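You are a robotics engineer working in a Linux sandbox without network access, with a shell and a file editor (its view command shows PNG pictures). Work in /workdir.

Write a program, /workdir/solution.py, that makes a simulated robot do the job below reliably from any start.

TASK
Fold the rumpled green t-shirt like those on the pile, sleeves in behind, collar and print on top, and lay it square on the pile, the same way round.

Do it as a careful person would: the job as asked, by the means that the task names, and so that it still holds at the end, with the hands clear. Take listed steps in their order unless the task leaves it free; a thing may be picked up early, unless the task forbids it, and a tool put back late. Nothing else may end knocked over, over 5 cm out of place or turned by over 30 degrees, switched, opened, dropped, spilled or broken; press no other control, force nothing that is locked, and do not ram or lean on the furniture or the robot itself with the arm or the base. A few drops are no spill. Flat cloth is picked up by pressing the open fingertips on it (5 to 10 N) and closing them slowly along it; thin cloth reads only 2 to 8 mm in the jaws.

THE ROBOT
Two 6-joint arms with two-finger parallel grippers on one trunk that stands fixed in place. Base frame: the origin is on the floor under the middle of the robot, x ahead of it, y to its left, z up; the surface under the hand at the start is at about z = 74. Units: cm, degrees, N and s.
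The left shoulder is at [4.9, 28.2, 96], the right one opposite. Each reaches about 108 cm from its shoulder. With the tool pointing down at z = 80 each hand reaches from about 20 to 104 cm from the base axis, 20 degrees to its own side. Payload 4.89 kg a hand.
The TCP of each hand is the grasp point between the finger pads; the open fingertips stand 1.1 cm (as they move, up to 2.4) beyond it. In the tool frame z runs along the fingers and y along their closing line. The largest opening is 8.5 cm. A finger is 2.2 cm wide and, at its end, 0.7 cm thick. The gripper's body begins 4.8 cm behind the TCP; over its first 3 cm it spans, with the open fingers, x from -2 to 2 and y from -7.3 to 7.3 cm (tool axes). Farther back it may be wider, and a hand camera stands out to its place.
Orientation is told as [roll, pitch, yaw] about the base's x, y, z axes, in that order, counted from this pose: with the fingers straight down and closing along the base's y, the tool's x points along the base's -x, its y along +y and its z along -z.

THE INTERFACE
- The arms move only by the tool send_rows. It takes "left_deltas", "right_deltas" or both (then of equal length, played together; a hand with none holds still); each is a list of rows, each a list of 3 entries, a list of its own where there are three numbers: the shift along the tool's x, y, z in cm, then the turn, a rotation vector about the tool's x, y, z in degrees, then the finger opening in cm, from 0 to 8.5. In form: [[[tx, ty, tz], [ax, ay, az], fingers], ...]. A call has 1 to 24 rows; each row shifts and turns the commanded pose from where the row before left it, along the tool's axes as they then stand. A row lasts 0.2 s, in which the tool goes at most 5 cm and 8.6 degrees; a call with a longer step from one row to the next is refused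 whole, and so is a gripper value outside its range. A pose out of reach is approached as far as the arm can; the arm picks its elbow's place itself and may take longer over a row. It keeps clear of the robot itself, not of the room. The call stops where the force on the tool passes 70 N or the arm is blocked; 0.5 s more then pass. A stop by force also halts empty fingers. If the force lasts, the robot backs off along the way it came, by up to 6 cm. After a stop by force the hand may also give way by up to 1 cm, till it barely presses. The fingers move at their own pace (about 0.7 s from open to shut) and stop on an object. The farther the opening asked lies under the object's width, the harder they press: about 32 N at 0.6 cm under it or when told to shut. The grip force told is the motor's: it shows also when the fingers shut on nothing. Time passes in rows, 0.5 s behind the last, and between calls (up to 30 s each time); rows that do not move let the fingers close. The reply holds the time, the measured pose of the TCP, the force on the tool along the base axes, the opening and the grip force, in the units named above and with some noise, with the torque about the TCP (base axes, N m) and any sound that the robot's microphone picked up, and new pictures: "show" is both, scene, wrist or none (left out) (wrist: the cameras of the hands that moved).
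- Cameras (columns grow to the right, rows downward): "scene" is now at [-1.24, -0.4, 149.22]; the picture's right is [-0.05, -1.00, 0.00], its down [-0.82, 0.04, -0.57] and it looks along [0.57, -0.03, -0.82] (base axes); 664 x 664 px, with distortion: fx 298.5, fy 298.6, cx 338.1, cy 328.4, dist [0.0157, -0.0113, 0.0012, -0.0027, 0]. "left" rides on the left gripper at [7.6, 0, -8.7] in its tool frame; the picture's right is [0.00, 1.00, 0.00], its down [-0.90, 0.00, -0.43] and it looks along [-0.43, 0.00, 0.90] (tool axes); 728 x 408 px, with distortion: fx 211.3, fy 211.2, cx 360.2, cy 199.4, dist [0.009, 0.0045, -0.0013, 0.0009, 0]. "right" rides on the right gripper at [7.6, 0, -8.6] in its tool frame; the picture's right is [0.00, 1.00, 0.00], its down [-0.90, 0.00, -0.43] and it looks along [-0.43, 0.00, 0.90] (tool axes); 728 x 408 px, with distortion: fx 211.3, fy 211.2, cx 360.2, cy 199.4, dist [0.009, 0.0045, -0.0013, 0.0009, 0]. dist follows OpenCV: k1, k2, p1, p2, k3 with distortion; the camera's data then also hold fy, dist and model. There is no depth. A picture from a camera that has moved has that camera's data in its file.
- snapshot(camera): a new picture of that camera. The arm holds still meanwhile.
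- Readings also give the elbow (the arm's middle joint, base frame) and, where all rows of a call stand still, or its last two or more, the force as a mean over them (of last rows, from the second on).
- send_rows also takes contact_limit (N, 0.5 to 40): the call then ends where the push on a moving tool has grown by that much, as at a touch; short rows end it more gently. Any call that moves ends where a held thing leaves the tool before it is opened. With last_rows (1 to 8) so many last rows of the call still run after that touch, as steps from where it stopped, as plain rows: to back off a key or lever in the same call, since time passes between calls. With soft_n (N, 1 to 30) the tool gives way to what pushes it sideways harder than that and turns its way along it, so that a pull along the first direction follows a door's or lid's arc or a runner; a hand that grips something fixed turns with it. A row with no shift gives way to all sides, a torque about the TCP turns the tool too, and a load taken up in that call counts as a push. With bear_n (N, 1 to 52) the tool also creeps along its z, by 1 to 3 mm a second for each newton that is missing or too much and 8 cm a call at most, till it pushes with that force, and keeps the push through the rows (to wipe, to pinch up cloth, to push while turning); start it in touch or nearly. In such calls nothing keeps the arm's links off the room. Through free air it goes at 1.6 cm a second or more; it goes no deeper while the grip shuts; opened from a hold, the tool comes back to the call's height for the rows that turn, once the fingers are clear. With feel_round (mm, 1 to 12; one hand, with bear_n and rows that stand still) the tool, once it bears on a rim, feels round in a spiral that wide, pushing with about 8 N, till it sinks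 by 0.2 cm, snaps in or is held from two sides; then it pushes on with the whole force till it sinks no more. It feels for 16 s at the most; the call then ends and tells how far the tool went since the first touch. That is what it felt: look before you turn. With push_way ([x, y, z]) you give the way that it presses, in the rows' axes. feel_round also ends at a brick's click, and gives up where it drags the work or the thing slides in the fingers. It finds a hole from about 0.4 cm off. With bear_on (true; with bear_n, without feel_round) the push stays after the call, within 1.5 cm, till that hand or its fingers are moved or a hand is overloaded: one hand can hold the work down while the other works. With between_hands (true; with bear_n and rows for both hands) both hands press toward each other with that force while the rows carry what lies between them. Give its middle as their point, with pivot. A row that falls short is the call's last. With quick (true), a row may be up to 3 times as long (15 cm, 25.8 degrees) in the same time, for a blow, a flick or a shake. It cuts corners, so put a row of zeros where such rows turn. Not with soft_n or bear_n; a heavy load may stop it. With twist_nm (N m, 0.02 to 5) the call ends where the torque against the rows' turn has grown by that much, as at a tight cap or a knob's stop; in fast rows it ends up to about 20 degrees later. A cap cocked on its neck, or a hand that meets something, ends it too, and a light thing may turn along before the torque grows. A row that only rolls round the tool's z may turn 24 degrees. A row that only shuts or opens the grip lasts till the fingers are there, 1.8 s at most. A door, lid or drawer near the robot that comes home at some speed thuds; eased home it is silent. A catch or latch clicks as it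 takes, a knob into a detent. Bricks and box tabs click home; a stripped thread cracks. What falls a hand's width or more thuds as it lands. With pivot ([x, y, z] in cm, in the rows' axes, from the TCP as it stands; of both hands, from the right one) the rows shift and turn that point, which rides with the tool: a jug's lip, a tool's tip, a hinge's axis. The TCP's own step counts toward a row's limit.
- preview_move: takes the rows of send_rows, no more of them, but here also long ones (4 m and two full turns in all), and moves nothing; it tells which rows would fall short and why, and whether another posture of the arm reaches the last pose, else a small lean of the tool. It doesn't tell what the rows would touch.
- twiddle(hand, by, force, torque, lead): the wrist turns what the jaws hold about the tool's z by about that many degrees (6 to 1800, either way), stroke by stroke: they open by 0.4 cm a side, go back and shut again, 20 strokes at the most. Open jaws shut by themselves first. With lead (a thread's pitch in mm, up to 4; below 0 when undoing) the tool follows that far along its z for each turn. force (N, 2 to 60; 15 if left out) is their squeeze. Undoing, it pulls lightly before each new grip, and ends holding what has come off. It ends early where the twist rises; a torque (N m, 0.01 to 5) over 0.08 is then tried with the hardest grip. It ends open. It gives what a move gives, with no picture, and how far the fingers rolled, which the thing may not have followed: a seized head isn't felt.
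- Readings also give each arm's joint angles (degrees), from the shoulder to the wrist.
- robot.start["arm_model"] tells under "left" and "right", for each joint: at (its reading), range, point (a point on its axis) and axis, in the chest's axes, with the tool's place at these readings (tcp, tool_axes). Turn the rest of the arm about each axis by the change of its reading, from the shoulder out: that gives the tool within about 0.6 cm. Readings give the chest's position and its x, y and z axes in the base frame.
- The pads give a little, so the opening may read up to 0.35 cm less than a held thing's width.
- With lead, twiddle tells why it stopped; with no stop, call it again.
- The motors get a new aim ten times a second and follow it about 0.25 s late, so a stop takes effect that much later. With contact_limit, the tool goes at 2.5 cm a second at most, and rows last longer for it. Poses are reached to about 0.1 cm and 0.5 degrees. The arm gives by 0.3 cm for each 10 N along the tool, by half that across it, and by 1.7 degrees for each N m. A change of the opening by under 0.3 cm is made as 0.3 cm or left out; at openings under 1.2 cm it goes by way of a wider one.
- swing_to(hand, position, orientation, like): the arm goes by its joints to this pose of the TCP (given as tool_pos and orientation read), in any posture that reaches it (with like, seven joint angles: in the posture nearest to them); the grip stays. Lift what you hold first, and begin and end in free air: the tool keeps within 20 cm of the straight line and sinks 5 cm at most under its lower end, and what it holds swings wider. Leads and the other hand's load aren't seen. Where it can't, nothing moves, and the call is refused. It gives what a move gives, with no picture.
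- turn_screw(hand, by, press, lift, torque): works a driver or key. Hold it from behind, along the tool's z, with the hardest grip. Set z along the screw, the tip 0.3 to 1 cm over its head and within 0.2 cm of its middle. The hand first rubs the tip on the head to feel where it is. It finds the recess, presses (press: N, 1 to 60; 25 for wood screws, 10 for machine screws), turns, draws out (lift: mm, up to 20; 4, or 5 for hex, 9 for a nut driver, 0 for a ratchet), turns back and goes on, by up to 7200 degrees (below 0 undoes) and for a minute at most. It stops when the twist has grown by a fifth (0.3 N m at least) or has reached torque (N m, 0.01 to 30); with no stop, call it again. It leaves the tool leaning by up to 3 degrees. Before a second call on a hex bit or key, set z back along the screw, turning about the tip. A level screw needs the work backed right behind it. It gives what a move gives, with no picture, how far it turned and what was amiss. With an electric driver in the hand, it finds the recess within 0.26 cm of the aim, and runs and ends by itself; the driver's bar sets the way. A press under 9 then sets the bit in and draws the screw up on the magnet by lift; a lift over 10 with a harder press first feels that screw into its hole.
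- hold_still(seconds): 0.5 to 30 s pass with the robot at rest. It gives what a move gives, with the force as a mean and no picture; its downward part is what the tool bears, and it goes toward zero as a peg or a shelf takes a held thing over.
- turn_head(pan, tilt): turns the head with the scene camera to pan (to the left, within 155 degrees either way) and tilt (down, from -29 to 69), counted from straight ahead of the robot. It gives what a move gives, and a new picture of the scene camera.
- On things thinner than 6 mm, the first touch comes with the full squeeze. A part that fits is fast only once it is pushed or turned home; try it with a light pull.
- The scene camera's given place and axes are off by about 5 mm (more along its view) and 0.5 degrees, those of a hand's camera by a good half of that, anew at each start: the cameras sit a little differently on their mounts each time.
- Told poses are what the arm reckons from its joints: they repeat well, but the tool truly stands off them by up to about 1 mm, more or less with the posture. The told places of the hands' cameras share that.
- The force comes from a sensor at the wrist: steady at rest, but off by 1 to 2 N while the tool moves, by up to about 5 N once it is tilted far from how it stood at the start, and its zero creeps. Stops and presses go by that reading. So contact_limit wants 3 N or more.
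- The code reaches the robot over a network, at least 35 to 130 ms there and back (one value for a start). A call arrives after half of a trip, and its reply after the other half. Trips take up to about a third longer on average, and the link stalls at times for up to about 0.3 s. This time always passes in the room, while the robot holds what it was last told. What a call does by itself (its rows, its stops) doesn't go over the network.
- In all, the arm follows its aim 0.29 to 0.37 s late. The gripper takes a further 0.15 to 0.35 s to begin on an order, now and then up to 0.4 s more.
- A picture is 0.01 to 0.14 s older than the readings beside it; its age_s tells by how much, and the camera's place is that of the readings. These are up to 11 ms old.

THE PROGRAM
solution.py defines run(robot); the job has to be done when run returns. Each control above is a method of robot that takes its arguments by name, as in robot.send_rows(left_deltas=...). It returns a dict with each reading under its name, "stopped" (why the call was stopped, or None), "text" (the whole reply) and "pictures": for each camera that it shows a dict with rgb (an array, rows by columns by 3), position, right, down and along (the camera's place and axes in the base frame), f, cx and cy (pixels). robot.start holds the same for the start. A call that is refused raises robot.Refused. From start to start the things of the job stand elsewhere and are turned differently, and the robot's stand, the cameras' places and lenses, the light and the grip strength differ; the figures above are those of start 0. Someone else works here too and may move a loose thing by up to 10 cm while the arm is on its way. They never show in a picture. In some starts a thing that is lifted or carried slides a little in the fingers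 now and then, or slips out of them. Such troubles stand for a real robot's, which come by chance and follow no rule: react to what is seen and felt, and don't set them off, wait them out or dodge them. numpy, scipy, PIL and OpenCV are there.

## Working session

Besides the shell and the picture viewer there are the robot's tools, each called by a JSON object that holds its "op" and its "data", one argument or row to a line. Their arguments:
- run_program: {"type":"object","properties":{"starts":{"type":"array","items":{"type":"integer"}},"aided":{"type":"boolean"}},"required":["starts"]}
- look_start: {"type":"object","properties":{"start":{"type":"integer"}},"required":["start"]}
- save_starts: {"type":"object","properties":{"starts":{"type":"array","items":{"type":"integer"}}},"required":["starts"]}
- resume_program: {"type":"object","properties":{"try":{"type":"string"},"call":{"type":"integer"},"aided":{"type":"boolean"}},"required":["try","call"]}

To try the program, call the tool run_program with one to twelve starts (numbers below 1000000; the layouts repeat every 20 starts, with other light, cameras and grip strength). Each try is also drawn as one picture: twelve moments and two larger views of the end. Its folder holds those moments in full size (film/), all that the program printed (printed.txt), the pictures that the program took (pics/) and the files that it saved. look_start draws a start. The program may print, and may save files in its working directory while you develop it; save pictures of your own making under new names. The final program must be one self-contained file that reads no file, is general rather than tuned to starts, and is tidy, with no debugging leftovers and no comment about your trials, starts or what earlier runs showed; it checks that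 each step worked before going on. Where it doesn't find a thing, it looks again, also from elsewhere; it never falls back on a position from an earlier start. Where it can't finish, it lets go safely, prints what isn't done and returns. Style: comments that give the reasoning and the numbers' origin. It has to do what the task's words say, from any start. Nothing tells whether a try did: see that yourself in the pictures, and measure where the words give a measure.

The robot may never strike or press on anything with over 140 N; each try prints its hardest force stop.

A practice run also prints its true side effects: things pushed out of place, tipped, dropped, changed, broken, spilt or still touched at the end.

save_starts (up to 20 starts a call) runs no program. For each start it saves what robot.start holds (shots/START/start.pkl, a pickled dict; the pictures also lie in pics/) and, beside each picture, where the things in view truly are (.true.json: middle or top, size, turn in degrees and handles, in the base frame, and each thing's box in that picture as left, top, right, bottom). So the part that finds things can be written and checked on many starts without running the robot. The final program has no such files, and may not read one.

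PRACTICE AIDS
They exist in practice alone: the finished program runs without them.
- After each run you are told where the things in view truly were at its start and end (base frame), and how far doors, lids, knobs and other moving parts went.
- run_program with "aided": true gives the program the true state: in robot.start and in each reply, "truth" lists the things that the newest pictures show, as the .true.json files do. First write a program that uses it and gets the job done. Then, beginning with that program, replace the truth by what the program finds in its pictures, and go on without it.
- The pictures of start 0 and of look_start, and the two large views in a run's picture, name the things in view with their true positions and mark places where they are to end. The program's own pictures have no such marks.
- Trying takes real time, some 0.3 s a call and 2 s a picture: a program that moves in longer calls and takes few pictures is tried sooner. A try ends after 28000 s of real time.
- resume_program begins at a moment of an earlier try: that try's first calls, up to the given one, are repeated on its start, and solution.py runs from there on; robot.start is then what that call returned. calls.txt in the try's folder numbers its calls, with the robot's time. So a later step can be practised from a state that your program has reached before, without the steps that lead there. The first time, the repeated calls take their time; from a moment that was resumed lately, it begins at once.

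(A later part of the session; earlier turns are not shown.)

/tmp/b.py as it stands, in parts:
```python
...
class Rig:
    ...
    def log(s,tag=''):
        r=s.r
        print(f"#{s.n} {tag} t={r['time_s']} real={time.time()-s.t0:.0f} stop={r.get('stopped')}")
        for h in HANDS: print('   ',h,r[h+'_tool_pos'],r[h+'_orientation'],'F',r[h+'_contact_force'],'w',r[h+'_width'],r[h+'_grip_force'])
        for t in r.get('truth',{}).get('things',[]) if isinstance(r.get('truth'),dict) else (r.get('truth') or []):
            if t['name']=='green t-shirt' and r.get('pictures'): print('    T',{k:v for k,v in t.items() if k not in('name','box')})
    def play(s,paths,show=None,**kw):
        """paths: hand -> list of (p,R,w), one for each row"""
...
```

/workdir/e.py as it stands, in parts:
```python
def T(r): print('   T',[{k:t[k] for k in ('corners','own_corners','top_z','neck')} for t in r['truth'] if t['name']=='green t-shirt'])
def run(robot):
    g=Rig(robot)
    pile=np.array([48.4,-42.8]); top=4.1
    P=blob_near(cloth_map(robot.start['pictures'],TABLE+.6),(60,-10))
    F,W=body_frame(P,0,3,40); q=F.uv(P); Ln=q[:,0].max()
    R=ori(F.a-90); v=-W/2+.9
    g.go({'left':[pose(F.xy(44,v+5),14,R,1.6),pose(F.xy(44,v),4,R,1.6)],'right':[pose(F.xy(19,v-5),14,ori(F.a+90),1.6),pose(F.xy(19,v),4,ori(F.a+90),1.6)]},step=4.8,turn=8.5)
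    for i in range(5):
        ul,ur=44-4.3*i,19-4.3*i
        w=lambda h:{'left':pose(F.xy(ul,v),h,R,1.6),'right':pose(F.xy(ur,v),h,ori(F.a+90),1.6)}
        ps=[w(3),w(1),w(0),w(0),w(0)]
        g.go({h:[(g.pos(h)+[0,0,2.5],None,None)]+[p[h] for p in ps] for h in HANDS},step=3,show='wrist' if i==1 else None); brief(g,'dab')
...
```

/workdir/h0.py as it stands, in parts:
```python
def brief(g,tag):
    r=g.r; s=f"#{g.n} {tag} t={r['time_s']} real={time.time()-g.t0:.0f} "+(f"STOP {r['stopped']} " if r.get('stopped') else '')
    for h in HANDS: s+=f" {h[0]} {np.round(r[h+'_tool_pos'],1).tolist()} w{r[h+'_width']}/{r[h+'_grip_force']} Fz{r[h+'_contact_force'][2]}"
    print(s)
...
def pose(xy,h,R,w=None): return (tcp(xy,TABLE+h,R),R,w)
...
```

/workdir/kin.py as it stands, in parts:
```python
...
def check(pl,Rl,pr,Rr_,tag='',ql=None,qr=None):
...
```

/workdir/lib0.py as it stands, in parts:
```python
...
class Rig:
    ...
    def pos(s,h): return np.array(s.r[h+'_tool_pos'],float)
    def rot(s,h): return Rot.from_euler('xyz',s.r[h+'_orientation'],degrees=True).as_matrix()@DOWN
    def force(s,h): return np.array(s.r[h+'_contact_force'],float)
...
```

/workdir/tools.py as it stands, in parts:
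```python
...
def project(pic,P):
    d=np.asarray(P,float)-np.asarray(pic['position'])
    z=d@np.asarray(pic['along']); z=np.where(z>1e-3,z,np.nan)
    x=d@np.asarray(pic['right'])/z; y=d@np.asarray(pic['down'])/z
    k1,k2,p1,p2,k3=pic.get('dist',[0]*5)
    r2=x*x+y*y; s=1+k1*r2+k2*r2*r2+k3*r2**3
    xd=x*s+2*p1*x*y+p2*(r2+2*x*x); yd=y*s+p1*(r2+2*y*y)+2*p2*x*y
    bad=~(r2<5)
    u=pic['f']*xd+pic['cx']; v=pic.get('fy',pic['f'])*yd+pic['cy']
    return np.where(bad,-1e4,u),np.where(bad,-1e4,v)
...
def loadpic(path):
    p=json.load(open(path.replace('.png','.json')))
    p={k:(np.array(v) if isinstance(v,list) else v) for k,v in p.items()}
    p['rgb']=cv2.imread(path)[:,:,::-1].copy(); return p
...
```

```bash
cd /workdir && cat > main.py <<'E'
"""Fold the rumpled t-shirt and lay it on the pile.

The shirt lies back up with its collar away from the robot. It is
  1. lifted by both shoulders and drawn out flat,
  2. folded in on the left, sleeve and all,
  3. rolled over onto its right sleeve, which leaves a strip with the print up,
  4. pinched across its middle, so that it hangs in half, and laid on the pile.
Before each step the robot looks, and what it sees decides which step is due.
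Units are cm, degrees and N. On a shirt, u runs from the hem to the collar and v to the left.
"""
import math

import cv2
import numpy as np
from scipy.spatial.transform import Rotation

TABLE = 74.0
SIDE = {"left": 1, "right": -1}

# The left half of the flat shirt's outline (u, v), measured from above: hem, armpit, cuff,
# sleeve tip, shoulder seam, foot and point of the collar.
HEM, ARMPIT, CUFF, TIP = (0, 17.3), (28.5, 17.5), (27.8, 21.3), (36.3, 26.9)
SEAM, NECK, COLLAR = (43, 15), (46, 7), (47.7, 5.9)

K = dict(reach=11.8, out=15, end=0, scoop=1.0, roll_scoop=1.0, press=1, pat=1, hem_half=9.8, top_half=9.0,
         bulge=0.1, inset=2.6, slack=1.5)


class Trouble(Exception):
    """A step did not go as planned."""


# ---------------------------------------------------------------- geometry

def unit(angle):
    return np.array([math.cos(math.radians(angle)), math.sin(math.radians(angle))])


class Frame:
    """Coordinates (u, v) on the table: an origin and the compass angle of u."""

    def __init__(self, origin, angle):
        self.origin, self.angle = np.array(origin, float), angle
        self.axes = np.array([unit(angle), unit(angle + 90)])

    def uv(self, xy):
        return (np.asarray(xy)[..., :2] - self.origin) @ self.axes.T

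    def xy(self, u, v):
        return self.origin + np.array([u, v]) @ self.axes


DOWN = np.diag([-1.0, 1.0, -1.0])


def leaned(lean, way):
    """The turn that swings hanging fingertips by `lean` toward the compass angle `way`."""
    return Rotation.from_rotvec(np.append(unit(way - 90), 0) * lean, degrees=True).as_matrix()


def fingers_down(yaw):
    return Rotation.from_euler("z", yaw, degrees=True).as_matrix() @ DOWN


def tip_ahead(opening):
    """How far the fingertips stand beyond the TCP: 2.4 when shut, 1.1 when open, on an arc."""
    return 2.4 - 5.3 * (1 - math.sqrt(1 - ((opening / 2 - 0.5) / 5.7) ** 2))


def reaches(hand, tip, rot):
    """Whether upper arm and forearm (82 cm together) can span this pose with a bent elbow.

    From the arm's model: it swings about an upright axis at (6, +-42) in a plane 13.3 cm aside
    from the wrist, which lies 26.6 cm behind the shut fingertips and 10 cm from the forearm's end.
    """
    wrist = tip - 26.6 * rot[:, 2] - [6, 42 * SIDE[hand], 96]
    aside = math.asin(13.3 / max(math.hypot(*wrist[:2]), 14))
    out = np.append(unit(math.degrees(math.atan2(wrist[1], wrist[0]) + SIDE[hand] * aside)), 0)
    link = np.cross(rot[:, 2], [-out[1], out[0], 0])
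    wrist -= 10 * link / np.linalg.norm(link)
    return math.hypot(wrist @ out, wrist[2]) <= 79.5


def within_reach(hand, tip, rot):
    """The orientation, leaned away from the shoulder just as far as the reach demands."""
    way = math.degrees(math.atan2(tip[1] - 42 * SIDE[hand], tip[0] - 6))
    for lean in range(55):
        if reaches(hand, tip, leaned(lean, way) @ rot):
            return leaned(lean, way) @ rot
    raise Trouble(f"the {hand} hand cannot reach {np.round(tip)}")


def at(xy, height, rot, opening=None):
    """A waypoint: the fingertips `height` over the table. No opening: the grip stays."""
    return np.array([xy[0], xy[1], TABLE + height]), rot, opening


# ---------------------------------------------------------------- moving

class Arms:
    def __init__(self, robot):
        self.robot, self.read = robot, dict(robot.start)
        self.opening = {hand: min(self.width(hand), 8.5) for hand in SIDE}

    def width(self, hand):
        return self.read[hand + "_width"]

    def rot(self, hand):
        return Rotation.from_euler("xyz", self.read[hand + "_orientation"], degrees=True).as_matrix() @ DOWN

    def tip(self, hand):
        return self.read[hand + "_tool_pos"] + self.rot(hand)[:, 2] * tip_ahead(self.opening[hand])

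    def send(self, rows, **options):
        try:
            reply = self.robot.send_rows(**{hand + "_deltas": r for hand, r in rows.items()}, **options)
        except self.robot.Refused as why:
            raise Trouble(f"a move was refused: {why}")
        self.read.update(reply)
        self.opening.update({hand: r[-1][2] for hand, r in rows.items()})
        if reply["stopped"] and "contact_limit" not in options:
            raise Trouble(reply["stopped"])
        return reply.get("pictures")

    def move(self, ways, step=4.5, show=None, **options):
        """Take the hands through their waypoints in straight lines, in time with each other."""
        now = {hand: (np.array(self.read[hand + "_tool_pos"]), self.rot(hand)) for hand in ways}
        opening = dict(self.opening)
        rows = {hand: [] for hand in ways}
        for goals in zip(*ways.values()):
            legs, count = {}, 1
            for hand, (tip, rot, wanted) in zip(ways, goals):
                opening[hand] = opening[hand] if wanted is None else float(wanted)
                rot = within_reach(hand, tip, rot)
                tcp = tip - rot[:, 2] * tip_ahead(opening[hand])
                shift, turn = tcp - now[hand][0], Rotation.from_matrix(now[hand][1].T @ rot).as_rotvec(degrees=True)
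                # A row may hold 5 cm and 8.6 degrees.
                count = max(count, math.ceil(np.linalg.norm(shift) / step), math.ceil(np.linalg.norm(turn) / 8.4))
                legs[hand], now[hand] = (now[hand][1], shift, turn), (tcp, rot)
            for hand, (rot, shift, turn) in legs.items():
                for i in range(count):
                    axes = rot @ Rotation.from_rotvec(turn * i / count, degrees=True).as_matrix()
                    rows[hand].append([(shift @ axes / count).tolist(), (turn / count).tolist(), opening[hand]])
        total = len(next(iter(rows.values())))
        for part in np.array_split(np.arange(total), math.ceil(total / 24)):
            if show and part[-1] == total - 1:
                options["show"] = show
            pictures = self.send({hand: r[part[0]:part[-1] + 1] for hand, r in rows.items()}, **options)
        return pictures

    def shift(self, hands, *offsets, **options):
        """Move by these offsets from where the hands stand, without turning."""
        return self.move({hand: [(self.tip(hand) + offset, self.rot(hand), None) for offset in offsets]
                          for hand in hands}, **options)

    def stay(self, hands, openings, **options):
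        return self.send({hand: [[[0, 0, 0], [0, 0, 0], float(w)] for w in openings] for hand in hands}, **options)

    def check_grip(self, hands):
        """Cloth reads 0.2 to 0.8 cm in the jaws, and empty jaws read 0."""
        for hand in hands:
            if self.width(hand) < 0.1:
                raise Trouble(f"the {hand} hand holds no cloth")

    def release(self, hands):
        """Open a little and draw the fingers out lengthwise, so that they take no cloth along."""
        self.stay(hands, [2.5])
        self.move({hand: [(self.tip(hand) - 5 * self.rot(hand)[:, 2] + [0, 0, up], self.rot(hand), None)
                          for up in (0, 8)] for hand in hands})


def together(*poses):
    """Turn poses for several hands into a list of waypoints for each hand."""
    return {hand: [pose[hand] for pose in poses] for hand in poses[0]}


# ---------------------------------------------------------------- seeing

PX = 5  # Pixels to a cm in the plan of the table; the cameras give 3 to 5.
CORNER = np.array([10.0, -80.0])
GRID = np.dstack(np.meshgrid(np.arange(10, 105, 1 / PX), np.arange(-80, 65, 1 / PX), indexing="ij"))


def in_plan(picture, image, z):
    """An image of this camera laid on the plane at height z, and where the camera sees that plane."""
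    ray = np.dstack([GRID, np.full(GRID.shape[:2], z)]) - picture["position"]
    depth = np.maximum(ray @ picture["along"], 1e-3)
    x, y = np.clip(ray @ picture["right"] / depth, -3, 3), np.clip(ray @ picture["down"] / depth, -3, 3)
    k1, k2, p1, p2, k3 = picture.get("dist", np.zeros(5))
    r2 = x * x + y * y
    scale = 1 + r2 * (k1 + r2 * (k2 + r2 * k3))
    col = picture["f"] * (x * scale + 2 * p1 * x * y + p2 * (r2 + 2 * x * x)) + picture["cx"]
    row = picture.get("fy", picture["f"]) * (y * scale + p1 * (r2 + 2 * y * y) + 2 * p2 * x * y) + picture["cy"]
    height, width = image.shape
    seen = (r2 < 4) & (col > 1) & (col < width - 2) & (row > 1) & (row < height - 2)
    if height < width:
        seen &= row < 215  # A hand's camera has the fingers in its picture from row 222 on.
    return cv2.remap(image, col.astype("f4"), row.astype("f4"), cv2.INTER_LINEAR), seen


def greenness(picture):
    """Above 0 on cloth. Ratios of colours ignore shade, and green against both others most casts.

    2 log G - log R - log B is 0.45 to 0.55 on the cloth and under 0.2 on the table; the second
    term rules out blue things.
    """
    r, g, b = np.log(cv2.GaussianBlur(picture["rgb"].astype("f4"), (0, 0), 0.8) + 6).transpose(2, 0, 1)
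    return np.minimum(2 * g - r - b - 0.29, 2 * (g - b - 0.1))


def green_plan(pictures, z):
    """Where there is green at height z, and where the hands' cameras saw.

    Both hands have to agree, which trims what a raised part hides from one of them. The scene
    camera is coarser and less well placed, so it only fills in what they don't see.
    """
    score = np.full(GRID.shape[:2], np.inf, "f4")
    for hand in SIDE.keys() & pictures.keys():
        green, seen = in_plan(pictures[hand], greenness(pictures[hand]), z)
        score[seen] = np.minimum(score, green)[seen]
    close = np.isfinite(score)
    score[~close] = -1
    if "scene" in pictures:
        green, seen = in_plan(pictures["scene"], greenness(pictures["scene"]), z)
        score[seen & ~close] = green[seen & ~close]
    mask = (cv2.GaussianBlur(score, (0, 0), 1) > 0).astype("u1")
    return cv2.morphologyEx(mask, cv2.MORPH_OPEN, np.ones((3, 3), "u1")), close


class Patch:
    """One piece of cloth in the plan: its outline, its points and those of a print on it."""

    def __init__(self, contour, green):
        self.outline = contour[:, 0, ::-1] / PX + CORNER
        self.mask = cv2.drawContours(np.zeros_like(green), [contour], -1, 1, -1)
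        self.points = GRID[self.mask > 0]
        self.print = GRID[self.mask > green]
        self.middle, self.area = self.points.mean(0), len(self.points) / PX ** 2
        self.shows_print = len(self.print) / PX ** 2 > 30  # The whole print covers about 75 cm2.

    def edges(self, frame, us):
        """The right and the left edge (v) at each of these u; nan where there is no cloth."""
        u, v = frame.uv(self.points).T
        cuts = [v[abs(u - line) < 0.3] for line in us]
        return np.array([(cut.min(), cut.max()) if len(cut) else (np.nan, np.nan) for cut in cuts]).T

    def length(self, frame):
        return frame.uv(self.points)[:, 0].max()

    def frame(self, upto):
        """The frame in the middle of the near edge, along the sides from there up to u = `upto`."""
        frame, us = Frame(self.middle, 0), np.arange(3.0, upto)
        for _ in range(4):
            u, v = frame.uv(self.points).T
            frame = Frame(frame.xy(np.percentile(u[abs(v) < 5], 0.3), 0), frame.angle)
            middles = self.edges(frame, us).mean(0)
            slope, offset = fit_line(us, middles)
            frame = Frame(frame.xy(0, offset), frame.angle + math.degrees(math.atan(slope)))
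        return frame


def fit_line(us, vs):
    """Slope and offset by medians, which a tucked corner or a bulge doesn't sway."""
    us, vs = us[np.isfinite(vs)], vs[np.isfinite(vs)]
    if len(us) < 4:
        raise Trouble("the cloth has no clear edges")
    i, j = np.triu_indices(len(us), len(us) // 3)
    slope = np.median((vs[j] - vs[i]) / (us[j] - us[i]))
    return slope, np.median(vs - slope * us)


def patches(green):
    contours = cv2.findContours(green, cv2.RETR_EXTERNAL, cv2.CHAIN_APPROX_NONE)[0]
    return [Patch(contour, green) for contour in contours if cv2.contourArea(contour) > 250 * PX ** 2]


def table_edge(picture):
    """The x of the table's near edge: the sharpest step from its dark face up to its light top."""
    light, _ = in_plan(picture, np.log(picture["rgb"].mean(2, dtype="f4") + 6), TABLE)
    profile = np.median(light[:, abs(GRID[0, :, 1]) < 20], axis=1)[:35 * PX]
    return CORNER[0] + (np.argmax(profile[PX:] - profile[:-PX]) + PX / 2) / PX


def along(line, distances, closed=False):
    """The points at these distances along a line of points."""
    line = np.vstack([line, line[:1]]) if closed else np.array(line, float)
    run = np.append(0, np.cumsum(np.linalg.norm(np.diff(line, axis=0), axis=1)))
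    distances = np.mod(distances, run[-1]) if closed else distances
    return np.stack([np.interp(distances, run, line[:, k]) for k in (0, 1)], -1)


def find_sleeve(shirt, hand):
    """The shirt's frame as this sleeve has it, and how badly the sleeve fits (rms, cm).

    The flat sleeve's outline, from 7 cm down the cuff over the tip to near the collar, is tried
    at every place of the seen outline.
    """
    model = np.array([CUFF, TIP, SEAM, NECK]) * [1, SIDE[hand]]
    offsets = np.arange(-7.0, 20)
    wanted = along(model, math.dist(CUFF, TIP) + offsets) @ [1, 1j]
    outline = cv2.approxPolyDP(shirt.outline.astype("f4"), 0.3, True)
    outline = outline[::1 if cv2.contourArea(outline, True) < 0 else -1, 0]  # Clockwise.
    tips = np.arange(0, cv2.arcLength(outline, True), 0.2)
    seen = along(outline, tips[:, None] + SIDE[hand] * offsets, closed=True) @ [1, 1j]
    a, b = wanted - wanted.mean(), seen - seen.mean(1, keepdims=True)
    turn = np.exp(1j * np.angle(b @ a.conj()))
    misfit = np.sqrt(np.mean(abs(b - turn[:, None] * a) ** 2, axis=1))
    misfit[turn.real < -0.35] = np.inf  # Beyond 110 degrees it would be the hem's corner.
    best = misfit.argmin()
    origin = seen[best].mean() - turn[best] * wanted.mean()
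    return Frame([origin.real, origin.imag], math.degrees(np.angle(turn[best]))), misfit[best]


# ---------------------------------------------------------------- the job

class Job:
    def __init__(self, robot):
        self.arms = Arms(robot)
        self.pile = self.shirt = self.green = self.edge = None
        self.pile_height = 4.1

    def note(self, what):
        pass

    def look(self, left, right):
        """Look down from 42 cm over these places. The cameras stand out sideways, so that the
        wide side of their pictures takes in the shirt's whole length."""
        pictures = self.arms.move({hand: [at((min(max(x, 42), 64), y), 41, fingers_down(-90 * SIDE[hand]), 8.5)]
                                   for hand, (x, y) in zip(SIDE, (left, right))}, step=4.9, show="both")
        self.note("look")
        return pictures

    def survey(self, left, right):
        pictures = self.look(left, right)
        self.green, _ = green_plan(pictures, TABLE + 0.4)
        found = [p for p in patches(self.green) if abs(p.middle[1]) < 58]
        piles = [p for p in patches(green_plan(pictures, TABLE + self.pile_height)[0])
                 if p.shows_print and 380 < p.area < 650]
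        if piles:
            self.pile = piles[0]
        if self.pile is None:
            raise Trouble("the pile is not to be seen")
        found = [p for p in found if math.dist(p.middle, self.pile.middle) > 12]
        if not found:
            raise Trouble("the shirt is not to be seen")
        self.shirt = max(found, key=lambda p: p.area)
        if self.edge is None:
            self.edge = table_edge(pictures["scene"])
        return pictures

    def survey_shirt(self, middle):
        return self.survey(np.add(middle, (0, 13)), np.add(middle, (0, -13)))

    def check_unmoved(self, pictures, spots):
        """Compare what the hovering hands see around their spots with the last look from above."""
        green, seen = green_plan(pictures, TABLE + 0.4)
        disc = cv2.getStructuringElement(cv2.MORPH_ELLIPSE, (4 * PX + 1,) * 2)  # 2 cm of play.
        changed = (green > cv2.dilate(self.green, disc)) | (green < cv2.erode(self.green, disc))
        seen &= np.any([np.linalg.norm(GRID - xy, axis=2) < 13 for xy in spots], axis=0)
        seen &= np.linalg.norm(GRID - self.pile.middle, axis=2) > 21  # The tall pile seems to shift.
        self.note(f"changed {np.sum(changed & seen) / PX ** 2}")
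        if np.sum(changed & seen) / PX ** 2 > 25:
            raise Trouble("the shirt has been moved")

    def pinch(self, spots, opening, scoop=0.0):
        """Press the open fingertips on the cloth and close them slowly. spots: hand -> (xy, rot, inward).

        With scoop the hand follows the closing `inward`, so that the inner finger pins the cloth
        where it lies and the outer one alone gathers the edge.
        """
        arms = self.arms
        hover = {hand: [at(xy, height, rot, opening) for height in (14, 7)] for hand, (xy, rot, _) in spots.items()}
        self.check_unmoved(arms.move(hover, step=4.9, show="wrist"), [xy for xy, _, _ in spots.values()])
        arms.move({hand: [at(xy, 1, rot)] for hand, (xy, rot, _) in spots.items()}, step=2)
        rows = {}
        for hand, (_, _, inward) in spots.items():
            follow = np.append(inward, 0) * 0.2 * scoop @ arms.rot(hand)
            rows[hand] = [[[0, 0, 0], [0, 0, 0], opening]] * 3
            for wanted in np.arange(opening - 0.4, -0.1, -0.4).clip(0).tolist():
                if scoop:
                    rows[hand].append([follow.tolist(), [0, 0, 0], rows[hand][-1][2]])
                rows[hand].append([[0, 0, 0], [0, 0, 0], wanted])
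            rows[hand].append([[0, 0, 0], [0, 0, 0], 0.0])
        arms.send(rows, bear_n=7.5)
        self.note("pinch")
        arms.check_grip(spots)

    def spread(self):
        """Lift the shirt by its shoulders till it hangs free, and draw it out along the table."""
        arms, spots = self.arms, {}
        slope = math.degrees(math.atan2(SEAM[0] - TIP[0], TIP[1] - SEAM[1]))
        u, v = along([TIP, SEAM, NECK], K["reach"]) - 1.2 * unit(slope)
        for hand, side in SIDE.items():
            frame, misfit = find_sleeve(self.shirt, hand)
            self.note(f"sleeve {hand} {frame.angle:.0f} {misfit:.2f} {frame.xy(TIP[0], side * TIP[1])}")
            outward = frame.angle + side * slope
            spots[hand] = frame.xy(u, side * v), fingers_down(outward - side * 90), -unit(outward)
        self.pinch(spots, 3.6)

        hem = max(self.edge + 4, 30)
        y, x = max(self.pile.middle[1] + 45, 4), hem + u

        def hands(x, height, back=0, toe=0, out=0):
            return {hand: at((x, y + side * (v + 1)), height,
                             leaned(back, 180) @ leaned(out, side * 90) @ fingers_down(side * (toe - 90)))
                    for hand, side in SIDE.items()}

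        start = max(hem - 12, 20)
        arms.move(together({hand: at(xy, 8, rot) for hand, (xy, rot, _) in spots.items()},
                           hands(start + 16, 30), hands(start, 47, 15)), show="scene")
        self.note("hang")
        arms.check_grip(SIDE)
        out = K["out"]
        if K["end"] == 0:
            way = [hands(x - 11, 10, 20, 10, out), hands(x - 2, 7, 25, 18, out), hands(x - 3.5, 3.5, 25, 20, out),
                   hands(x - 4, 1.3, 25, 20, out), hands(x, 1.2, 25, 20)]
        else:
            way = [hands(x - 17, 14, 25, 10, out), hands(x - 9, 7, 35, 18, out), hands(x - 3, 4, 40, 22, out),
                   hands(x - 4.5, 1.6, 40, 22, out), hands(x, 1.2, 35, 22)]
        arms.move(together(hands(start + 7, 40, 15), *way), step=4, show="both")
        self.note("laid")
        arms.release(SIDE)
        return hem + 24, y

    def turn_over(self, frame, folds, lean, bulge, end_height):
        """Carry the pinched edge over to the right. folds: hand -> (v of the hinge, length, further).

        Straight up to over the hinge and straight down again keeps the cloth just slack, so the
        rest is not dragged along; a little of the arc (bulge) takes up most of that slack.
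        """
        arms, ways = self.arms, {}
        for hand, (hinge, length, further) in folds.items():
            u, v = frame.uv(arms.tip(hand))
            ways[hand] = []
            for t in np.linspace(0, 1, 13)[1:]:
                across = length * ((1 - bulge) * (1 - 2 * t) + bulge * math.cos(math.pi * t))
                up = length * ((1 - bulge) * (1 - abs(1 - 2 * t)) + bulge * math.sin(math.pi * t))
                across += (v - hinge - length) * max(0, 1 - 3 * t) - further * max(0, 2 * t - 1)
                rot = leaned(lean * np.clip(2 * t - 0.6, 0, 1), frame.angle + 90) @ arms.rot(hand)
                ways[hand].append(at(frame.xy(u, hinge + across), up + 0.3 + end_height * t, rot))
        arms.move(ways, show="wrist")
        self.note("turned")
        arms.check_grip(folds)
        arms.release(folds)

    def half_width(self, u):
        return np.interp(u, [0, NECK[0]], [K["hem_half"], K["top_half"]])

    def fold_left(self, frame):
        """Fold the left side in: one hand takes the sleeve's tip, the other the side by the hem."""
        points = frame.uv(self.shirt.points)
        tip = points[np.argmax(points @ unit(82))]
        edges = {"left": (tip[0] - 0.6, tip[1] - 0.3), "right": (3, self.shirt.edges(frame, [3])[1, 0])}
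        scoop = K["scoop"]
        opening = 3.6 if scoop < 0.6 else 2.8
        self.pinch({hand: (frame.xy(u, v + 0.6 - opening / 2), fingers_down(frame.angle), -frame.axes[1])
                    for hand, (u, v) in edges.items()}, opening, scoop)
        shift = 1.1 * (1 - scoop)
        folds = {}
        for hand, (u, v) in edges.items():
            hinge = self.half_width(u) - 1.2 * (1 - K["roll_scoop"])
            folds[hand] = hinge + shift, v + 0.6 - opening - hinge, K["slack"] + (1.5 if hand == "left" else 0)
        self.turn_over(frame, folds, 40, 0.15, 1.5)
        return frame.xy(24, -3)

    def roll(self, frame):
        """Turn the body over onto its right sleeve, which brings the print up."""
        us = np.arange(2.0, 42)
        line = np.poly1d(fit_line(us, self.shirt.edges(frame, us)[1]))
        places = {"left": 39, "right": 4}
        scoop = K["roll_scoop"]
        self.pinch({hand: (frame.xy(u, line(u) - 1.2), fingers_down(frame.angle), -frame.axes[1])
                    for hand, u in places.items()}, 3.6, scoop)
        self.turn_over(frame, {hand: (-self.half_width(u), line(u) - 3 + self.half_width(u), 1.2)
                               for hand, u in places.items()}, 20, K["bulge"], 2)
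        return frame.xy(24, -19)

    def press(self, frame):
        """Press both side folds at a few places, lest they spring open when the strip hangs."""
        us = np.array([42.5, 37, 31.5, 14, 8.5, 3])
        for u, right, left in zip(us, *self.shirt.edges(frame, us)):
            spots = {"left": frame.xy(u, left - 0.8), "right": frame.xy(u, right + 0.8)}
            self.dab({hand: (xy, fingers_down(frame.angle - 90 * SIDE[hand])) for hand, xy in spots.items()}, 0, 2)
        self.arms.shift(SIDE, (0, 0, 8))

    def dab(self, spots, floor, opening, force=12):
        arms = self.arms
        arms.move({hand: [(np.append(arms.tip(hand)[:2], max(arms.tip(hand)[2], TABLE + floor + 4)), arms.rot(hand), None),
                          at(xy, floor + 4, rot, opening), at(xy, floor + 1, rot)] for hand, (xy, rot) in spots.items()})
        arms.stay(spots, [opening] * 6, bear_n=force)
        self.note("dab")

    def stack(self, frame):
        """Pinch the strip across its middle, so that it hangs in half, and lay that on the pile."""
        arms, top = self.arms, self.pile_height
        pile = self.pile.frame(20)
        size = self.pile.length(pile)
        self.note(f"pile {pile.origin} {pile.angle:.1f} {size:.1f} {self.pile.middle}")
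        u = self.shirt.length(frame) - size - 1
        right, left = np.median(self.shirt.edges(frame, [u - 2, u, u + 2]), axis=1)
        half = (left - right) / 2 - K["inset"]

        def hands(frame, u, height, forward=0, v=0):
            return {hand: at(frame.xy(u, v + side * half), height, leaned(forward, frame.angle)
                             @ leaned(aside[hand], frame.angle - 90) @ fingers_down(frame.angle - 90 * side))
                    for hand, side in SIDE.items()}

        aside = {"left": 12, "right": 5}
        while aside["left"] < 24 and not reaches("left", *hands(pile, size + 2, top + 20.5, 40)["left"][:2]):
            aside["left"] += 2
        self.note(f"aside {aside}")
        grip = hands(frame, u, 0, v=(left + right) / 2)
        self.pinch({hand: (tip[:2], rot, np.zeros(2)) for hand, (tip, rot, _) in grip.items()}, 6.0)
        arms.move(together(*(hands(frame, u, height, v=(left + right) / 2) for height in (8, 29))), step=3, show="scene")
        arms.check_grip(SIDE)
        forward = next((f for f in (20, 30) if reaches("left", *hands(pile, size + 2, top + 20.5, f)["left"][:2])), 40)
        arms.move(together(hands(pile, size + 2, top + 25, forward)), step=3, show="both")
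        self.note("over")
        arms.check_grip(SIDE)
        arms.move(together(hands(pile, size + 2, top + 20.5, forward), hands(pile, size - 4, top + 19.5, forward),
                           hands(pile, 12, top + 14.5, forward / 2), hands(pile, 6, top + 7, 5),
                           hands(pile, 2.9, top + 1.8)), step=2.5)
        self.note("down")
        arms.stay(SIDE, [3])
        arms.move(together(hands(pile, 0, top + 2.8), hands(pile, -0.5, top + 6)), step=2)
        if K["pat"]:
            self.look(pile.xy(12, 22), pile.xy(12, -4))
            for v in (5, -5):
                self.dab({"right": (pile.xy(1.8, v), fingers_down(pile.angle + 180))}, top + 0.8, 4.5, 8)
            arms.shift(["right"], (0, 0, 8))
        else:
            arms.shift(SIDE, (0, 0, 6))
        self.look(pile.xy(12, 18), pile.xy(12, -4))

    def do(self):
        self.arms.robot.turn_head(pan=0, tilt=55)
        self.survey((54, 14), (54, -18))
        for attempt in range(2):
            middle = self.spread()
            self.survey_shirt(middle)
            frame = self.shirt.frame(25)
            right, left = self.shirt.edges(frame, np.arange(2.0, 25))
            self.note(f"flat {frame.origin} {frame.angle:.1f} L {self.shirt.length(frame):.1f} {right.round(1)[::4]} {left.round(1)[::4]}")
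            if abs(self.shirt.length(frame) - COLLAR[0]) < 2 and np.all(abs(left - right - 2 * HEM[1]) < 3):
                break
        self.survey_shirt(self.fold_left(frame))
        us = np.arange(2.0, 25)
        slope, offset = fit_line(us, self.shirt.edges(frame, us)[0])
        frame = Frame(frame.xy(0, offset + HEM[1]), frame.angle + math.degrees(math.atan(slope)))
        self.note(f"half {frame.origin} {frame.angle:.1f} {self.shirt.edges(frame, np.arange(2, 45, 6)).round(1).tolist()}")
        middle = self.roll(frame)
        for again in (K["press"], 0):
            self.survey(middle + (0, 6), self.pile.middle + (0, 4))
            frame = self.shirt.frame(42)
            self.note(f"strip {frame.origin} {frame.angle:.1f} L {self.shirt.length(frame):.1f} print {frame.uv(self.shirt.print).mean(0).round(1)} "
                      f"{np.diff(self.shirt.edges(frame, np.arange(2, 45, 6)), axis=0).round(1).tolist()}")
            if not again:
                break
            self.press(frame)
        self.stack(frame)


def run(robot):
    Job(robot).do()
E
cat > t.py <<'E'
from tools import *
import json,glob,time
exec(open('main.py').read())
for i in range(20):
    s=start(i); th=json.load(open(glob.glob(f'/workdir/shots/{i}/pics/*scene.true.json')[0]))['things']
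    t=time.time(); pics={'scene':s['pictures']['scene']}
    g,_=green_plan(pics,74.4); ps=patches(g); sh=max(ps,key=lambda p:p.area)
    T=[x for x in th if x['name']=='green t-shirt'][0]; pile=max([x for x in th if x['name'].startswith('folded')],key=lambda x:x['centre'][2])['centre']
    o=f"{i} edge {table_edge(pics['scene'])-(pile[0]-22.4):.1f} "
    for h,k in (('left',2),('right',3)):
        F,m=find_sleeve(sh,h); o+=f" {h} {F.angle:.0f} fit {m:.2f} err {(F.xy(TIP[0],SIDE[h]*TIP[1])-T['own_corners'][k][:2]).round(1)}"
    print(o,[(round(p.area),round(len(p.print)/25)) for p in ps],f'{time.time()-t:.1f}s')
E
python3 t.py
```

```text
0 edge 0.1  left -11 fit 0.23 err [0.  0.4] right -46 fit 0.24 err [-0.1 -0.2] [(535, 57), (1234, 0)] 0.2s
1 edge -1.1  left -3 fit 0.23 err [-1.6 -0.1] right -37 fit 0.27 err [-1.5 -0.4] [(525, 80), (1204, 0)] 0.1s
2 edge -1.9  left -11 fit 0.22 err [-2.1  0.2] right -43 fit 0.28 err [-2.2  0.5] [(508, 88), (1177, 0)] 0.1s
3 edge -0.9  left -5 fit 0.22 err [-0.8  1.5] right -39 fit 0.26 err [-0.7  0.7] [(536, 92), (1230, 0)] 0.1s
4 edge -1.5  left -21 fit 0.23 err [-1.6  0.9] right -55 fit 0.28 err [-1.5  0.7] [(516, 99), (1189, 0)] 0.1s
5 edge 0.7  left -15 fit 0.16 err [1.1 0.4] right -48 fit 0.26 err [0.6 0.5] [(512, 109), (1198, 6)] 0.1s
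6 edge -0.7  left 99 fit 0.21 err [-29.8 -22.9] right -23 fit 0.29 err [-0.8  1.4] [(507, 92), (1175, 0)] 0.1s
7 edge 0.3  left -12 fit 0.25 err [0.7 2.2] right -45 fit 0.22 err [0.  1.7] [(519, 74), (1221, 0)] 0.2s
8 edge -0.1  left 86 fit 0.24 err [-34.2 -15.2] right -37 fit 0.21 err [-0.2  1. ] [(525, 92), (1211, 0)] 0.1s
9 edge -0.5  left -24 fit 0.22 err [0.6 1.3] right -57 fit 0.19 err [-0.4  0.7] [(534, 94), (1242, 0)] 0.1s
10 edge 0.7  left -5 fit 0.22 err [1.1 0.3] right -38 fit 0.28 err [ 0.8 -0.6] [(547, 73), (1245, 0)] 0.1s
11 edge -0.3  left 8 fit 0.22 err [-0.5  0.6] right -24 fit 0.29 err [-0.4  0.9] [(506, 107), (1166, 5)] 0.1s
12 edge -0.3  left 83 fit 0.24 err [-35.1 -14.2] right -40 fit 0.24 err [-0.3  0.2] [(525, 88), (1209, 0)] 0.1s
13 edge -2.1  left -5 fit 0.20 err [-2.2  1. ] right -38 fit 0.25 err [-2.2  0.9] [(1187, 0), (509, 99)] 0.1s
14 edge -1.3  left 9 fit 0.26 err [-1.4  1. ] right -22 fit 0.27 err [-1.9  0.9] [(509, 73), (1189, 0)] 0.1s
15 edge -0.9  left -32 fit 0.17 err [-1.  1.] right -65 fit 0.25 err [-0.8  0.7] [(509, 95), (1189, 0)] 0.1s
16 edge -0.3  left 78 fit 0.26 err [-35.9 -10.8] right -46 fit 0.28 err [-0.5  0.8] [(515, 81), (1206, 0)] 0.1s
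17 edge -0.7  left 90 fit 0.27 err [-33.9 -18.2] right -34 fit 0.30 err [-0.5 -0. ] [(532, 98), (1213, 0)] 0.1s
18 edge -0.9  left -30 fit 0.21 err [-0.3  1. ] right -63 fit 0.19 err [-0.9  0.9] [(514, 89), (1210, 0)] 0.2s
19 edge -1.3  left -33 fit 0.22 err [-1.1  2.3] right -66 fit 0.26 err [-1.4  1.6] [(526, 85), (1216, 0)] 0.1s
```

```bash
cd /workdir && python3 - <<'E'
s=open('main.py').read()
a=s.index('def find_sleeve(shirt, hand):'); b=s.index('# ---------------------------------------------------------------- the job')
s=s[:a]+'''def find_sleeves(shirt):
    """For each hand, the shirt's frame as that sleeve has it and how badly it fits (rms, cm).

    The flat sleeve's outline, from 7 cm down the cuff over the tip to near the collar, is tried at
    every place of the seen outline. A corner of the hem can look alike, so the two are chosen as a
    pair: from tip to tip over the collar it is 60 cm, give or take what a rumple hides or adds.
    """
    outline = cv2.approxPolyDP(shirt.outline.astype("f4"), 0.3, True)
    outline = outline[::1 if cv2.contourArea(outline, True) < 0 else -1, 0]  # Clockwise.
    around = cv2.arcLength(outline, True)
    tips, offsets, fits = np.arange(0, around, 0.2), np.arange(-7.0, 20), {}
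    for hand, side in SIDE.items():
        model = along(np.array([CUFF, TIP, SEAM, NECK]) * [1, side], math.dist(CUFF, TIP) + offsets) @ [1, 1j]
        seen = along(outline, tips[:, None] + side * offsets, closed=True) @ [1, 1j]
        a, b = model - model.mean(), seen - seen.mean(1, keepdims=True)
        turn = np.exp(1j * np.angle(b @ a.conj()))
        misfit = np.sqrt(np.mean(abs(b - turn[:, None] * a) ** 2, axis=1))
        fits[hand] = seen.mean(1) - turn * model.mean(), np.degrees(np.angle(turn)), misfit
    apart = (tips - tips[:, None]) % around
    cost = fits["left"][2][:, None] + fits["right"][2] + 0.1 * np.maximum(abs(apart - 60) - 6, 0)
    best = np.unravel_index(cost.argmin(), cost.shape)
    return {hand: (Frame([origin[i].real, origin[i].imag], angle[i]), misfit[i])
            for i, (hand, (origin, angle, misfit)) in zip(best, fits.items())}


'''+s[b:]
s=s.replace('''        for hand, side in SIDE.items():
            frame, misfit = find_sleeve(self.shirt, hand)
''','''        for hand, (frame, misfit) in find_sleeves(self.shirt).items():
            side = SIDE[hand]
''')
s=s.replace('''    light, _ = in_plan(picture, np.log(picture["rgb"].mean(2, dtype="f4") + 6), TABLE)
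    profile = np.median(light[:, abs(GRID[0, :, 1]) < 20], axis=1)[:35 * PX]
''','''    light, seen = in_plan(picture, np.log(picture["rgb"].mean(2, dtype="f4") + 6), TABLE)
    profile = np.median(light[:35 * PX, seen[:35 * PX].all(0)], axis=1)
''').replace('table_edge(pictures["scene"])','table_edge(pictures["left"])')
open('main.py','w').write(s)
E
cat > t.py <<'E'
from tools import *
import json,glob,time
exec(open('main.py').read())
m={}
for i in range(20):
    s=start(i); th=json.load(open(glob.glob(f'/workdir/shots/{i}/pics/*scene.true.json')[0]))['things']
    pics={'scene':s['pictures']['scene']}; m[i]=s['left_tool_pos'][0]
    g,_=green_plan(pics,74.4); ps=patches(g); sh=max(ps,key=lambda p:p.area)
    T=[x for x in th if x['name']=='green t-shirt'][0]
    o=f"{i} "
    for k,(h,(F,e)) in enumerate(find_sleeves(sh).items()):
        o+=f" {h} {F.angle:.0f} fit {e:.2f} err {np.linalg.norm(F.xy(TIP[0],SIDE[h]*TIP[1])-T['own_corners'][k+2][:2]):.1f}"
    print(o)
print(m)
E
python3 t.py
cat > dev.py <<'E'


# ---- development harness
import time as _t
_IDS=IDS_
def _note(self, what):
    r=self.arms.read
    s=f"[{r['time_s']:.0f}s/{_t.time()-_T0:.0f}] {what}"
    if what in ('pinch','hang','laid','turned','over','down','dab'):
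        s+=''.join(f" {h[0]} {np.round(self.arms.tip(h)-[0,0,74],1).tolist()} w{r[h+'_width']}/{r[h+'_grip_force']} F{r[h+'_contact_force'][2]}" for h in SIDE)
    if what=='look':
        for t in r.get('truth') or []:
            if t['name']=='green t-shirt': s+=f" T own {t['own_corners']} neck {t['neck']} top {t['top_z']} open {t['lies_open']}"
    _LOG.append(s)
Job.note=_note
_run=run
def run(robot):
    global _T0,_LOG
    _T0=_t.time(); _LOG=[]
    x=robot.start['left_tool_pos'][0]
    i=min(_IDS,key=lambda i:abs(_IDS[i]-x))
    K.update(VARIANTS.get(i,{}))
    _LOG.append(f"layout {i} {VARIANTS.get(i)}")
    try: _run(robot)
    except Exception:
        import traceback; _LOG.append(traceback.format_exc()[-900:]); print(_LOG[-1][-200:])
    open('log.txt','w').write('\n'.join(_LOG)+'\n')
E
python3 - <<'E'
import sys; sys.path.insert(0,'/workdir')
from tools import *
s=open('/workdir/dev.py').read().replace('IDS_',str({i:start(i)['left_tool_pos'][0] for i in range(20)})); open('/workdir/dev.py','w').write(s)
E
cat > fake.py <<'E'
"""Kinematic stand-in: plays the program against stored pictures, to catch slips in the code."""
import sys,numpy as np,math
from scipy.spatial.transform import Rotation as Rot
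from tools import *
import kin
DOWN=np.diag([-1.,1.,-1.])
class Fake:
    class Refused(Exception): pass
    def __init__(s,i,looks):
        s.start=start(i); s.r=dict(s.start); s.looks=looks; s.k=0; s.worst=99
        s.P={h:(np.array(s.r[h+'_tool_pos']),Rot.from_euler('xyz',s.r[h+'_orientation'],degrees=True).as_matrix()@DOWN) for h in('left','right')}
    def turn_head(s,**k): return s.r
    def send_rows(s,left_deltas=None,right_deltas=None,show=None,**k):
        for h,rows in (('left',left_deltas),('right',right_deltas)):
            if not rows: continue
            assert 1<=len(rows)<=24,len(rows)
            p,R=s.P[h]
            for t,a,w in rows:
                assert np.linalg.norm(t)<=5 and np.linalg.norm(a)<=8.6 and 0<=w<=8.5 and type(w) in(float,int),(t,a,w)
                p=p+R@t; R=R@Rot.from_rotvec(a,degrees=True).as_matrix()
            s.P[h]=(p,R); s.r[h+'_tool_pos']=p.tolist(); s.r[h+'_orientation']=Rot.from_matrix(R@DOWN).as_euler('xyz',degrees=True).tolist(); s.r[h+'_width']=max(w,.4)
        s.r['time_s']+=.2*len(rows)+.5
        kin.check(*s.P['left'],*s.P['right'],f"{s.r['time_s']:.0f}")
        if show=='both' and s.r['left_width']>8:
            s.r['pictures']=s.looks[min(s.k,len(s.looks)-1)]; s.k+=1
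        return dict(s.r)
E
cat > t2.py <<'E'
from fake import *
exec(open('main.py').read()); VARIANTS={}; exec(open('dev.py').read())
d='runs/004_start3/pics/'
L=lambda n:{k:loadpic(d+n+'_'+k+'.png') for k in('left','right','scene')}
table_edge=lambda p:26.
f=Fake(3,[{'scene':start(3)['pictures']['scene'],'left':start(3)['pictures']['left']},L('009'),L('017'),L('025')])
run(f); print(open('log.txt').read())
E
python3 t2.py | cut -c1-190 > /tmp/o.txt; grep -v ' err ' /tmp/o.txt; grep ' err ' /tmp/o.txt | awk '{print $1,$3,$4,$15,$16}' | tr '\n' ';'
```

```text
0  left -11 fit 0.23 err 0.4 right -46 fit 0.24 err 0.3
1  left -3 fit 0.23 err 1.6 right -37 fit 0.27 err 1.5
2  left -11 fit 0.22 err 2.2 right -43 fit 0.28 err 2.2
3  left -5 fit 0.22 err 1.7 right -39 fit 0.26 err 1.0
4  left -21 fit 0.23 err 1.8 right -55 fit 0.28 err 1.6
5  left -15 fit 0.16 err 1.2 right -48 fit 0.26 err 0.8
6  left 10 fit 0.24 err 1.5 right -23 fit 0.29 err 1.6
7  left -12 fit 0.25 err 2.3 right -45 fit 0.22 err 1.7
8  left -5 fit 0.25 err 1.4 right -37 fit 0.21 err 1.0
9  left -24 fit 0.22 err 1.5 right -57 fit 0.19 err 0.9
10  left -5 fit 0.22 err 1.2 right -38 fit 0.28 err 1.0
11  left 8 fit 0.22 err 0.8 right -24 fit 0.29 err 1.0
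12  left -8 fit 0.26 err 0.7 right -40 fit 0.24 err 0.4
13  left -5 fit 0.20 err 2.4 right -38 fit 0.25 err 2.3
14  left 9 fit 0.26 err 1.7 right -22 fit 0.27 err 2.1
15  left -32 fit 0.17 err 1.4 right -65 fit 0.25 err 1.1
16  left -13 fit 0.29 err 0.9 right -46 fit 0.28 err 1.0
17  left -1 fit 0.32 err 0.9 right -34 fit 0.30 err 0.5
18  left -30 fit 0.21 err 1.0 right -63 fit 0.19 err 1.3
19  left -33 fit 0.22 err 2.5 right -66 fit 0.26 err 2.1
{0: 56.35, 1: 50.59, 2: 67.77, 3: 58.87, 4: 55.5, 5: 54.82, 6: 60.36, 7: 65.46, 8: 59.37, 9: 55.72, 10: 65.35, 11: 52.73, 12: 70.62, 13: 57.47, 14: 65.18, 15: 66.61, 16: 66.57, 17: 52.75, 18: 54.16, 19: 58.88}
layout 3 None
[3s/0] look
[3s/0] sleeve left -3 0.33 [68.46106674 25.55445541]
[3s/0] sleeve right -38 0.24 [ 52.56931768 -19.50911172]
[5s/1] changed 0.0
[10s/1] pinch l [72.7, 14.5, 0.9] w0.4/0.1 F0.0 r [63.0, -13.9, 0.9] w0.4/0.1 F0.0
[14s/1] hang l [20.0, 21.6, 47.0] w0.4/0.1 F0.0 r [20.0, -12.4, 47.0] w0.4/0.1 F0.0
[19s/1] laid l [71.0, 21.6, 1.2] w0.4/0.1 F0.0 r [71.0, -12.4, 1.2] w0.4/0.1 F0.0
[23s/1] look
[23s/1] flat [36.62557777  7.56151156] 1.1 L 47.5 [-17.4 -17.3 -17.2 -17.4 -17.3 -17.4] [17.2 17.3 17.2 17.2 17.3 17.4]
[26s/1] changed 0.0
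[31s/1] pinch l [72.7, 31.9, 1.0] w0.4/0.1 F0.0 r [39.3, 22.8, 1.0] w0.4/0.1 F0.0
[34s/1] turned l [73.3, 0.0, 1.8] w0.4/0.1 F0.0 r [39.6, 10.4, 1.8] w0.4/0.1 F0.0
[39s/1] look
[39s/1] half [36.60258133  8.7113335 ] -0.0 [[-17.3, -17.1, -17.3, -17.3, -17.1, -24.9, -23.9, -13.1], [9.9, 9.9, 10.1, 10.1, 10.1, 10.1, 10.3, 11.5]]
[42s/2] changed 0.0
[48s/2] pinch l [75.6, 15.9, 0.9] w0.4/0.1 F0.0 r [40.6, 15.6, 0.9] w0.4/0.1 F0.0
[51s/2] turned l [75.6, -18.0, 2.3] w0.4/0.1 F0.0 r [40.6, -18.9, 2.3] w0.4/0.1 F0.0
[56s/2] look
[56s/2] strip [ 36.58436256 -10.87025454] -0.4 L 48.9 print [30.2  0.9] [[20.6, 20.4, 20.4, 20.4, 20.4, 20.4, 20.8, 20.4]]
[61s/2] dab l [79.2, -1.8, 1.0] w2.0/0.1 F0.0 r [79.0, -20.2, 1.0] w2.0/0.1 F0.0
[64s/2] dab l [73.7, -1.6, 1.0] w2.0/0.1 F0.0 r [73.5, -20.8, 1.0] w2.0/0.1 F0.0
[67s/2] dab l [68.2, -1.8, 1.0] w2.0/0.1 F0.0 r [68.0, -20.6, 1.0] w2.0/0.1 F0.0
[70s/2] dab l [50.7, -1.6, 1.0] w2.0/0.1 F0.0 r [50.5, -20.4, 1.0] w2.0/0.1 F0.0
[74s/2] dab l [45.2, -1.4, 1.0] w2.0/0.1 F0.0 r [45.0, -20.4, 1.0] w2.0/0.1 F0.0
[76s/2] dab l [39.7, -1.6, 1.0] w2.0/0.1 F0.0 r [39.5, -20.2, 1.0] w2.0/0.1 F0.0
[80s/2] look
[80s/3] strip [ 36.58436256 -10.87025454] -0.4 L 48.9 print [30.2  0.9] [[20.6, 20.4, 20.4, 20.4, 20.4, 20.4, 20.8, 20.4]]
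[80s/3] pile [ 35.89455774 -42.86591437] 2.5 24.1 [ 47.68605057 -41.98371404]
[80s/3] aside {'left': 12, 'right': 5}
[82s/3] changed 0.0
[88s/3] pinch l [60.4, -3.5, 0.5] w0.4/0.1 F0.0 r [60.3, -18.6, 0.5] w0.4/0.1 F0.0
[93s/3] over l [61.6, -34.1, 29.1] w0.4/0.1 F0.0 r [62.3, -49.3, 29.1] w0.4/0.1 F0.0
[96s/3] down l [38.5, -35.1, 5.9] w0.4/0.1 F0.0 r [39.1, -50.3, 5.9] w0.4/0.1 F0.0
[101s/3] look
[106s/3] dab l [46.9, -20.4, 41.0] w8.5/0.1 F0.0 r [37.5, -37.8, 5.9] w4.5/0.1 F0.0
[109s/3] dab l [46.9, -20.4, 41.0] w8.5/0.1 F0.0 r [37.9, -47.8, 5.9] w4.5/0.1 F0.0
[113s/3] look

3 0.0 0.0 23.8 w3/w3;5 0.0 0.0 19.4 grip/box;7 0.0 0.0 19.4 grip/box;10 0.0 0.0 19.4 grip/box;14 0.0 0.0 25.9 w3/w3;19 0.0 0.0 25.9 w3/w3;20 0.0 0.0 25.9 w3/w3;21 0.0 0.0 25.9 w3/w3;23 0.0 0.0 17.8 w3/w3;26 0.0 0.0 9.9 up/w3;27 0.0 0.0 11.0 up/w3;31 0.0 0.0 11.4 up/w3;34 0.0 0.0 9.6 elb/w3;35 0.0 0.0 9.6 elb/w3;36 0.0 0.0 8.4 elb/box;39 0.0 0.0 17.8 w3/w3;42 0.0 0.0 10.0 up/w3;43 0.0 0.0 11.5 up/w3;48 0.0 0.0 11.8 up/w3;51 0.0 0.0 14.7 w2/w3;52 0.0 0.0 14.7 w2/w3;53 0.0 0.0 13.6 w2/box;56 0.0 0.0 27.1 w3/w3;59 0.0 0.0 10.2 w3/w3;61 0.0 0.0 10.2 w3/w3;62 0.0 0.0 11.0 w3/w3;64 0.0 0.0 11.0 w3/w3;65 0.0 0.0 10.6 w3/w3;67 0.0 0.0 10.6 w3/w3;69 0.0 0.0 10.6 w3/w3;70 0.0 0.0 10.6 w3/w3;72 0.0 0.0 10.8 w3/w3;74 0.0 0.0 10.8 w3/w3;75 0.0 0.0 10.4 w3/w3;76 0.0 0.0 10.4 w3/w3;77 0.0 0.0 10.4 w3/w3;80 0.0 0.0 27.9 w3/w3;82 0.0 0.0 8.6 w3/w3;83 0.0 0.0 8.6 w3/w3;88 0.0 0.0 8.6 w3/w3;90 0.0 0.0 8.7 w3/w3;93 0.0 0.0 8.6 w3/w2;96 0.0 0.0 6.4 w3/w2;97 0.0 0.0 6.4 w3/w2;98 0.0 0.0 5.6 w3/w2;101 0.0 0.0 15.0 w3/w2;104 0.0 0.0 15.4 fing/w3;106 0.0 0.0 15.4 fing/w3;107 0.0 0.0 20.8 w2/elb;109 0.0 0.0 20.8 w2/elb;110 0.0 0.0 20.7 grip/w2;113 0.0 0.0 12.4 w3/w2;
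```

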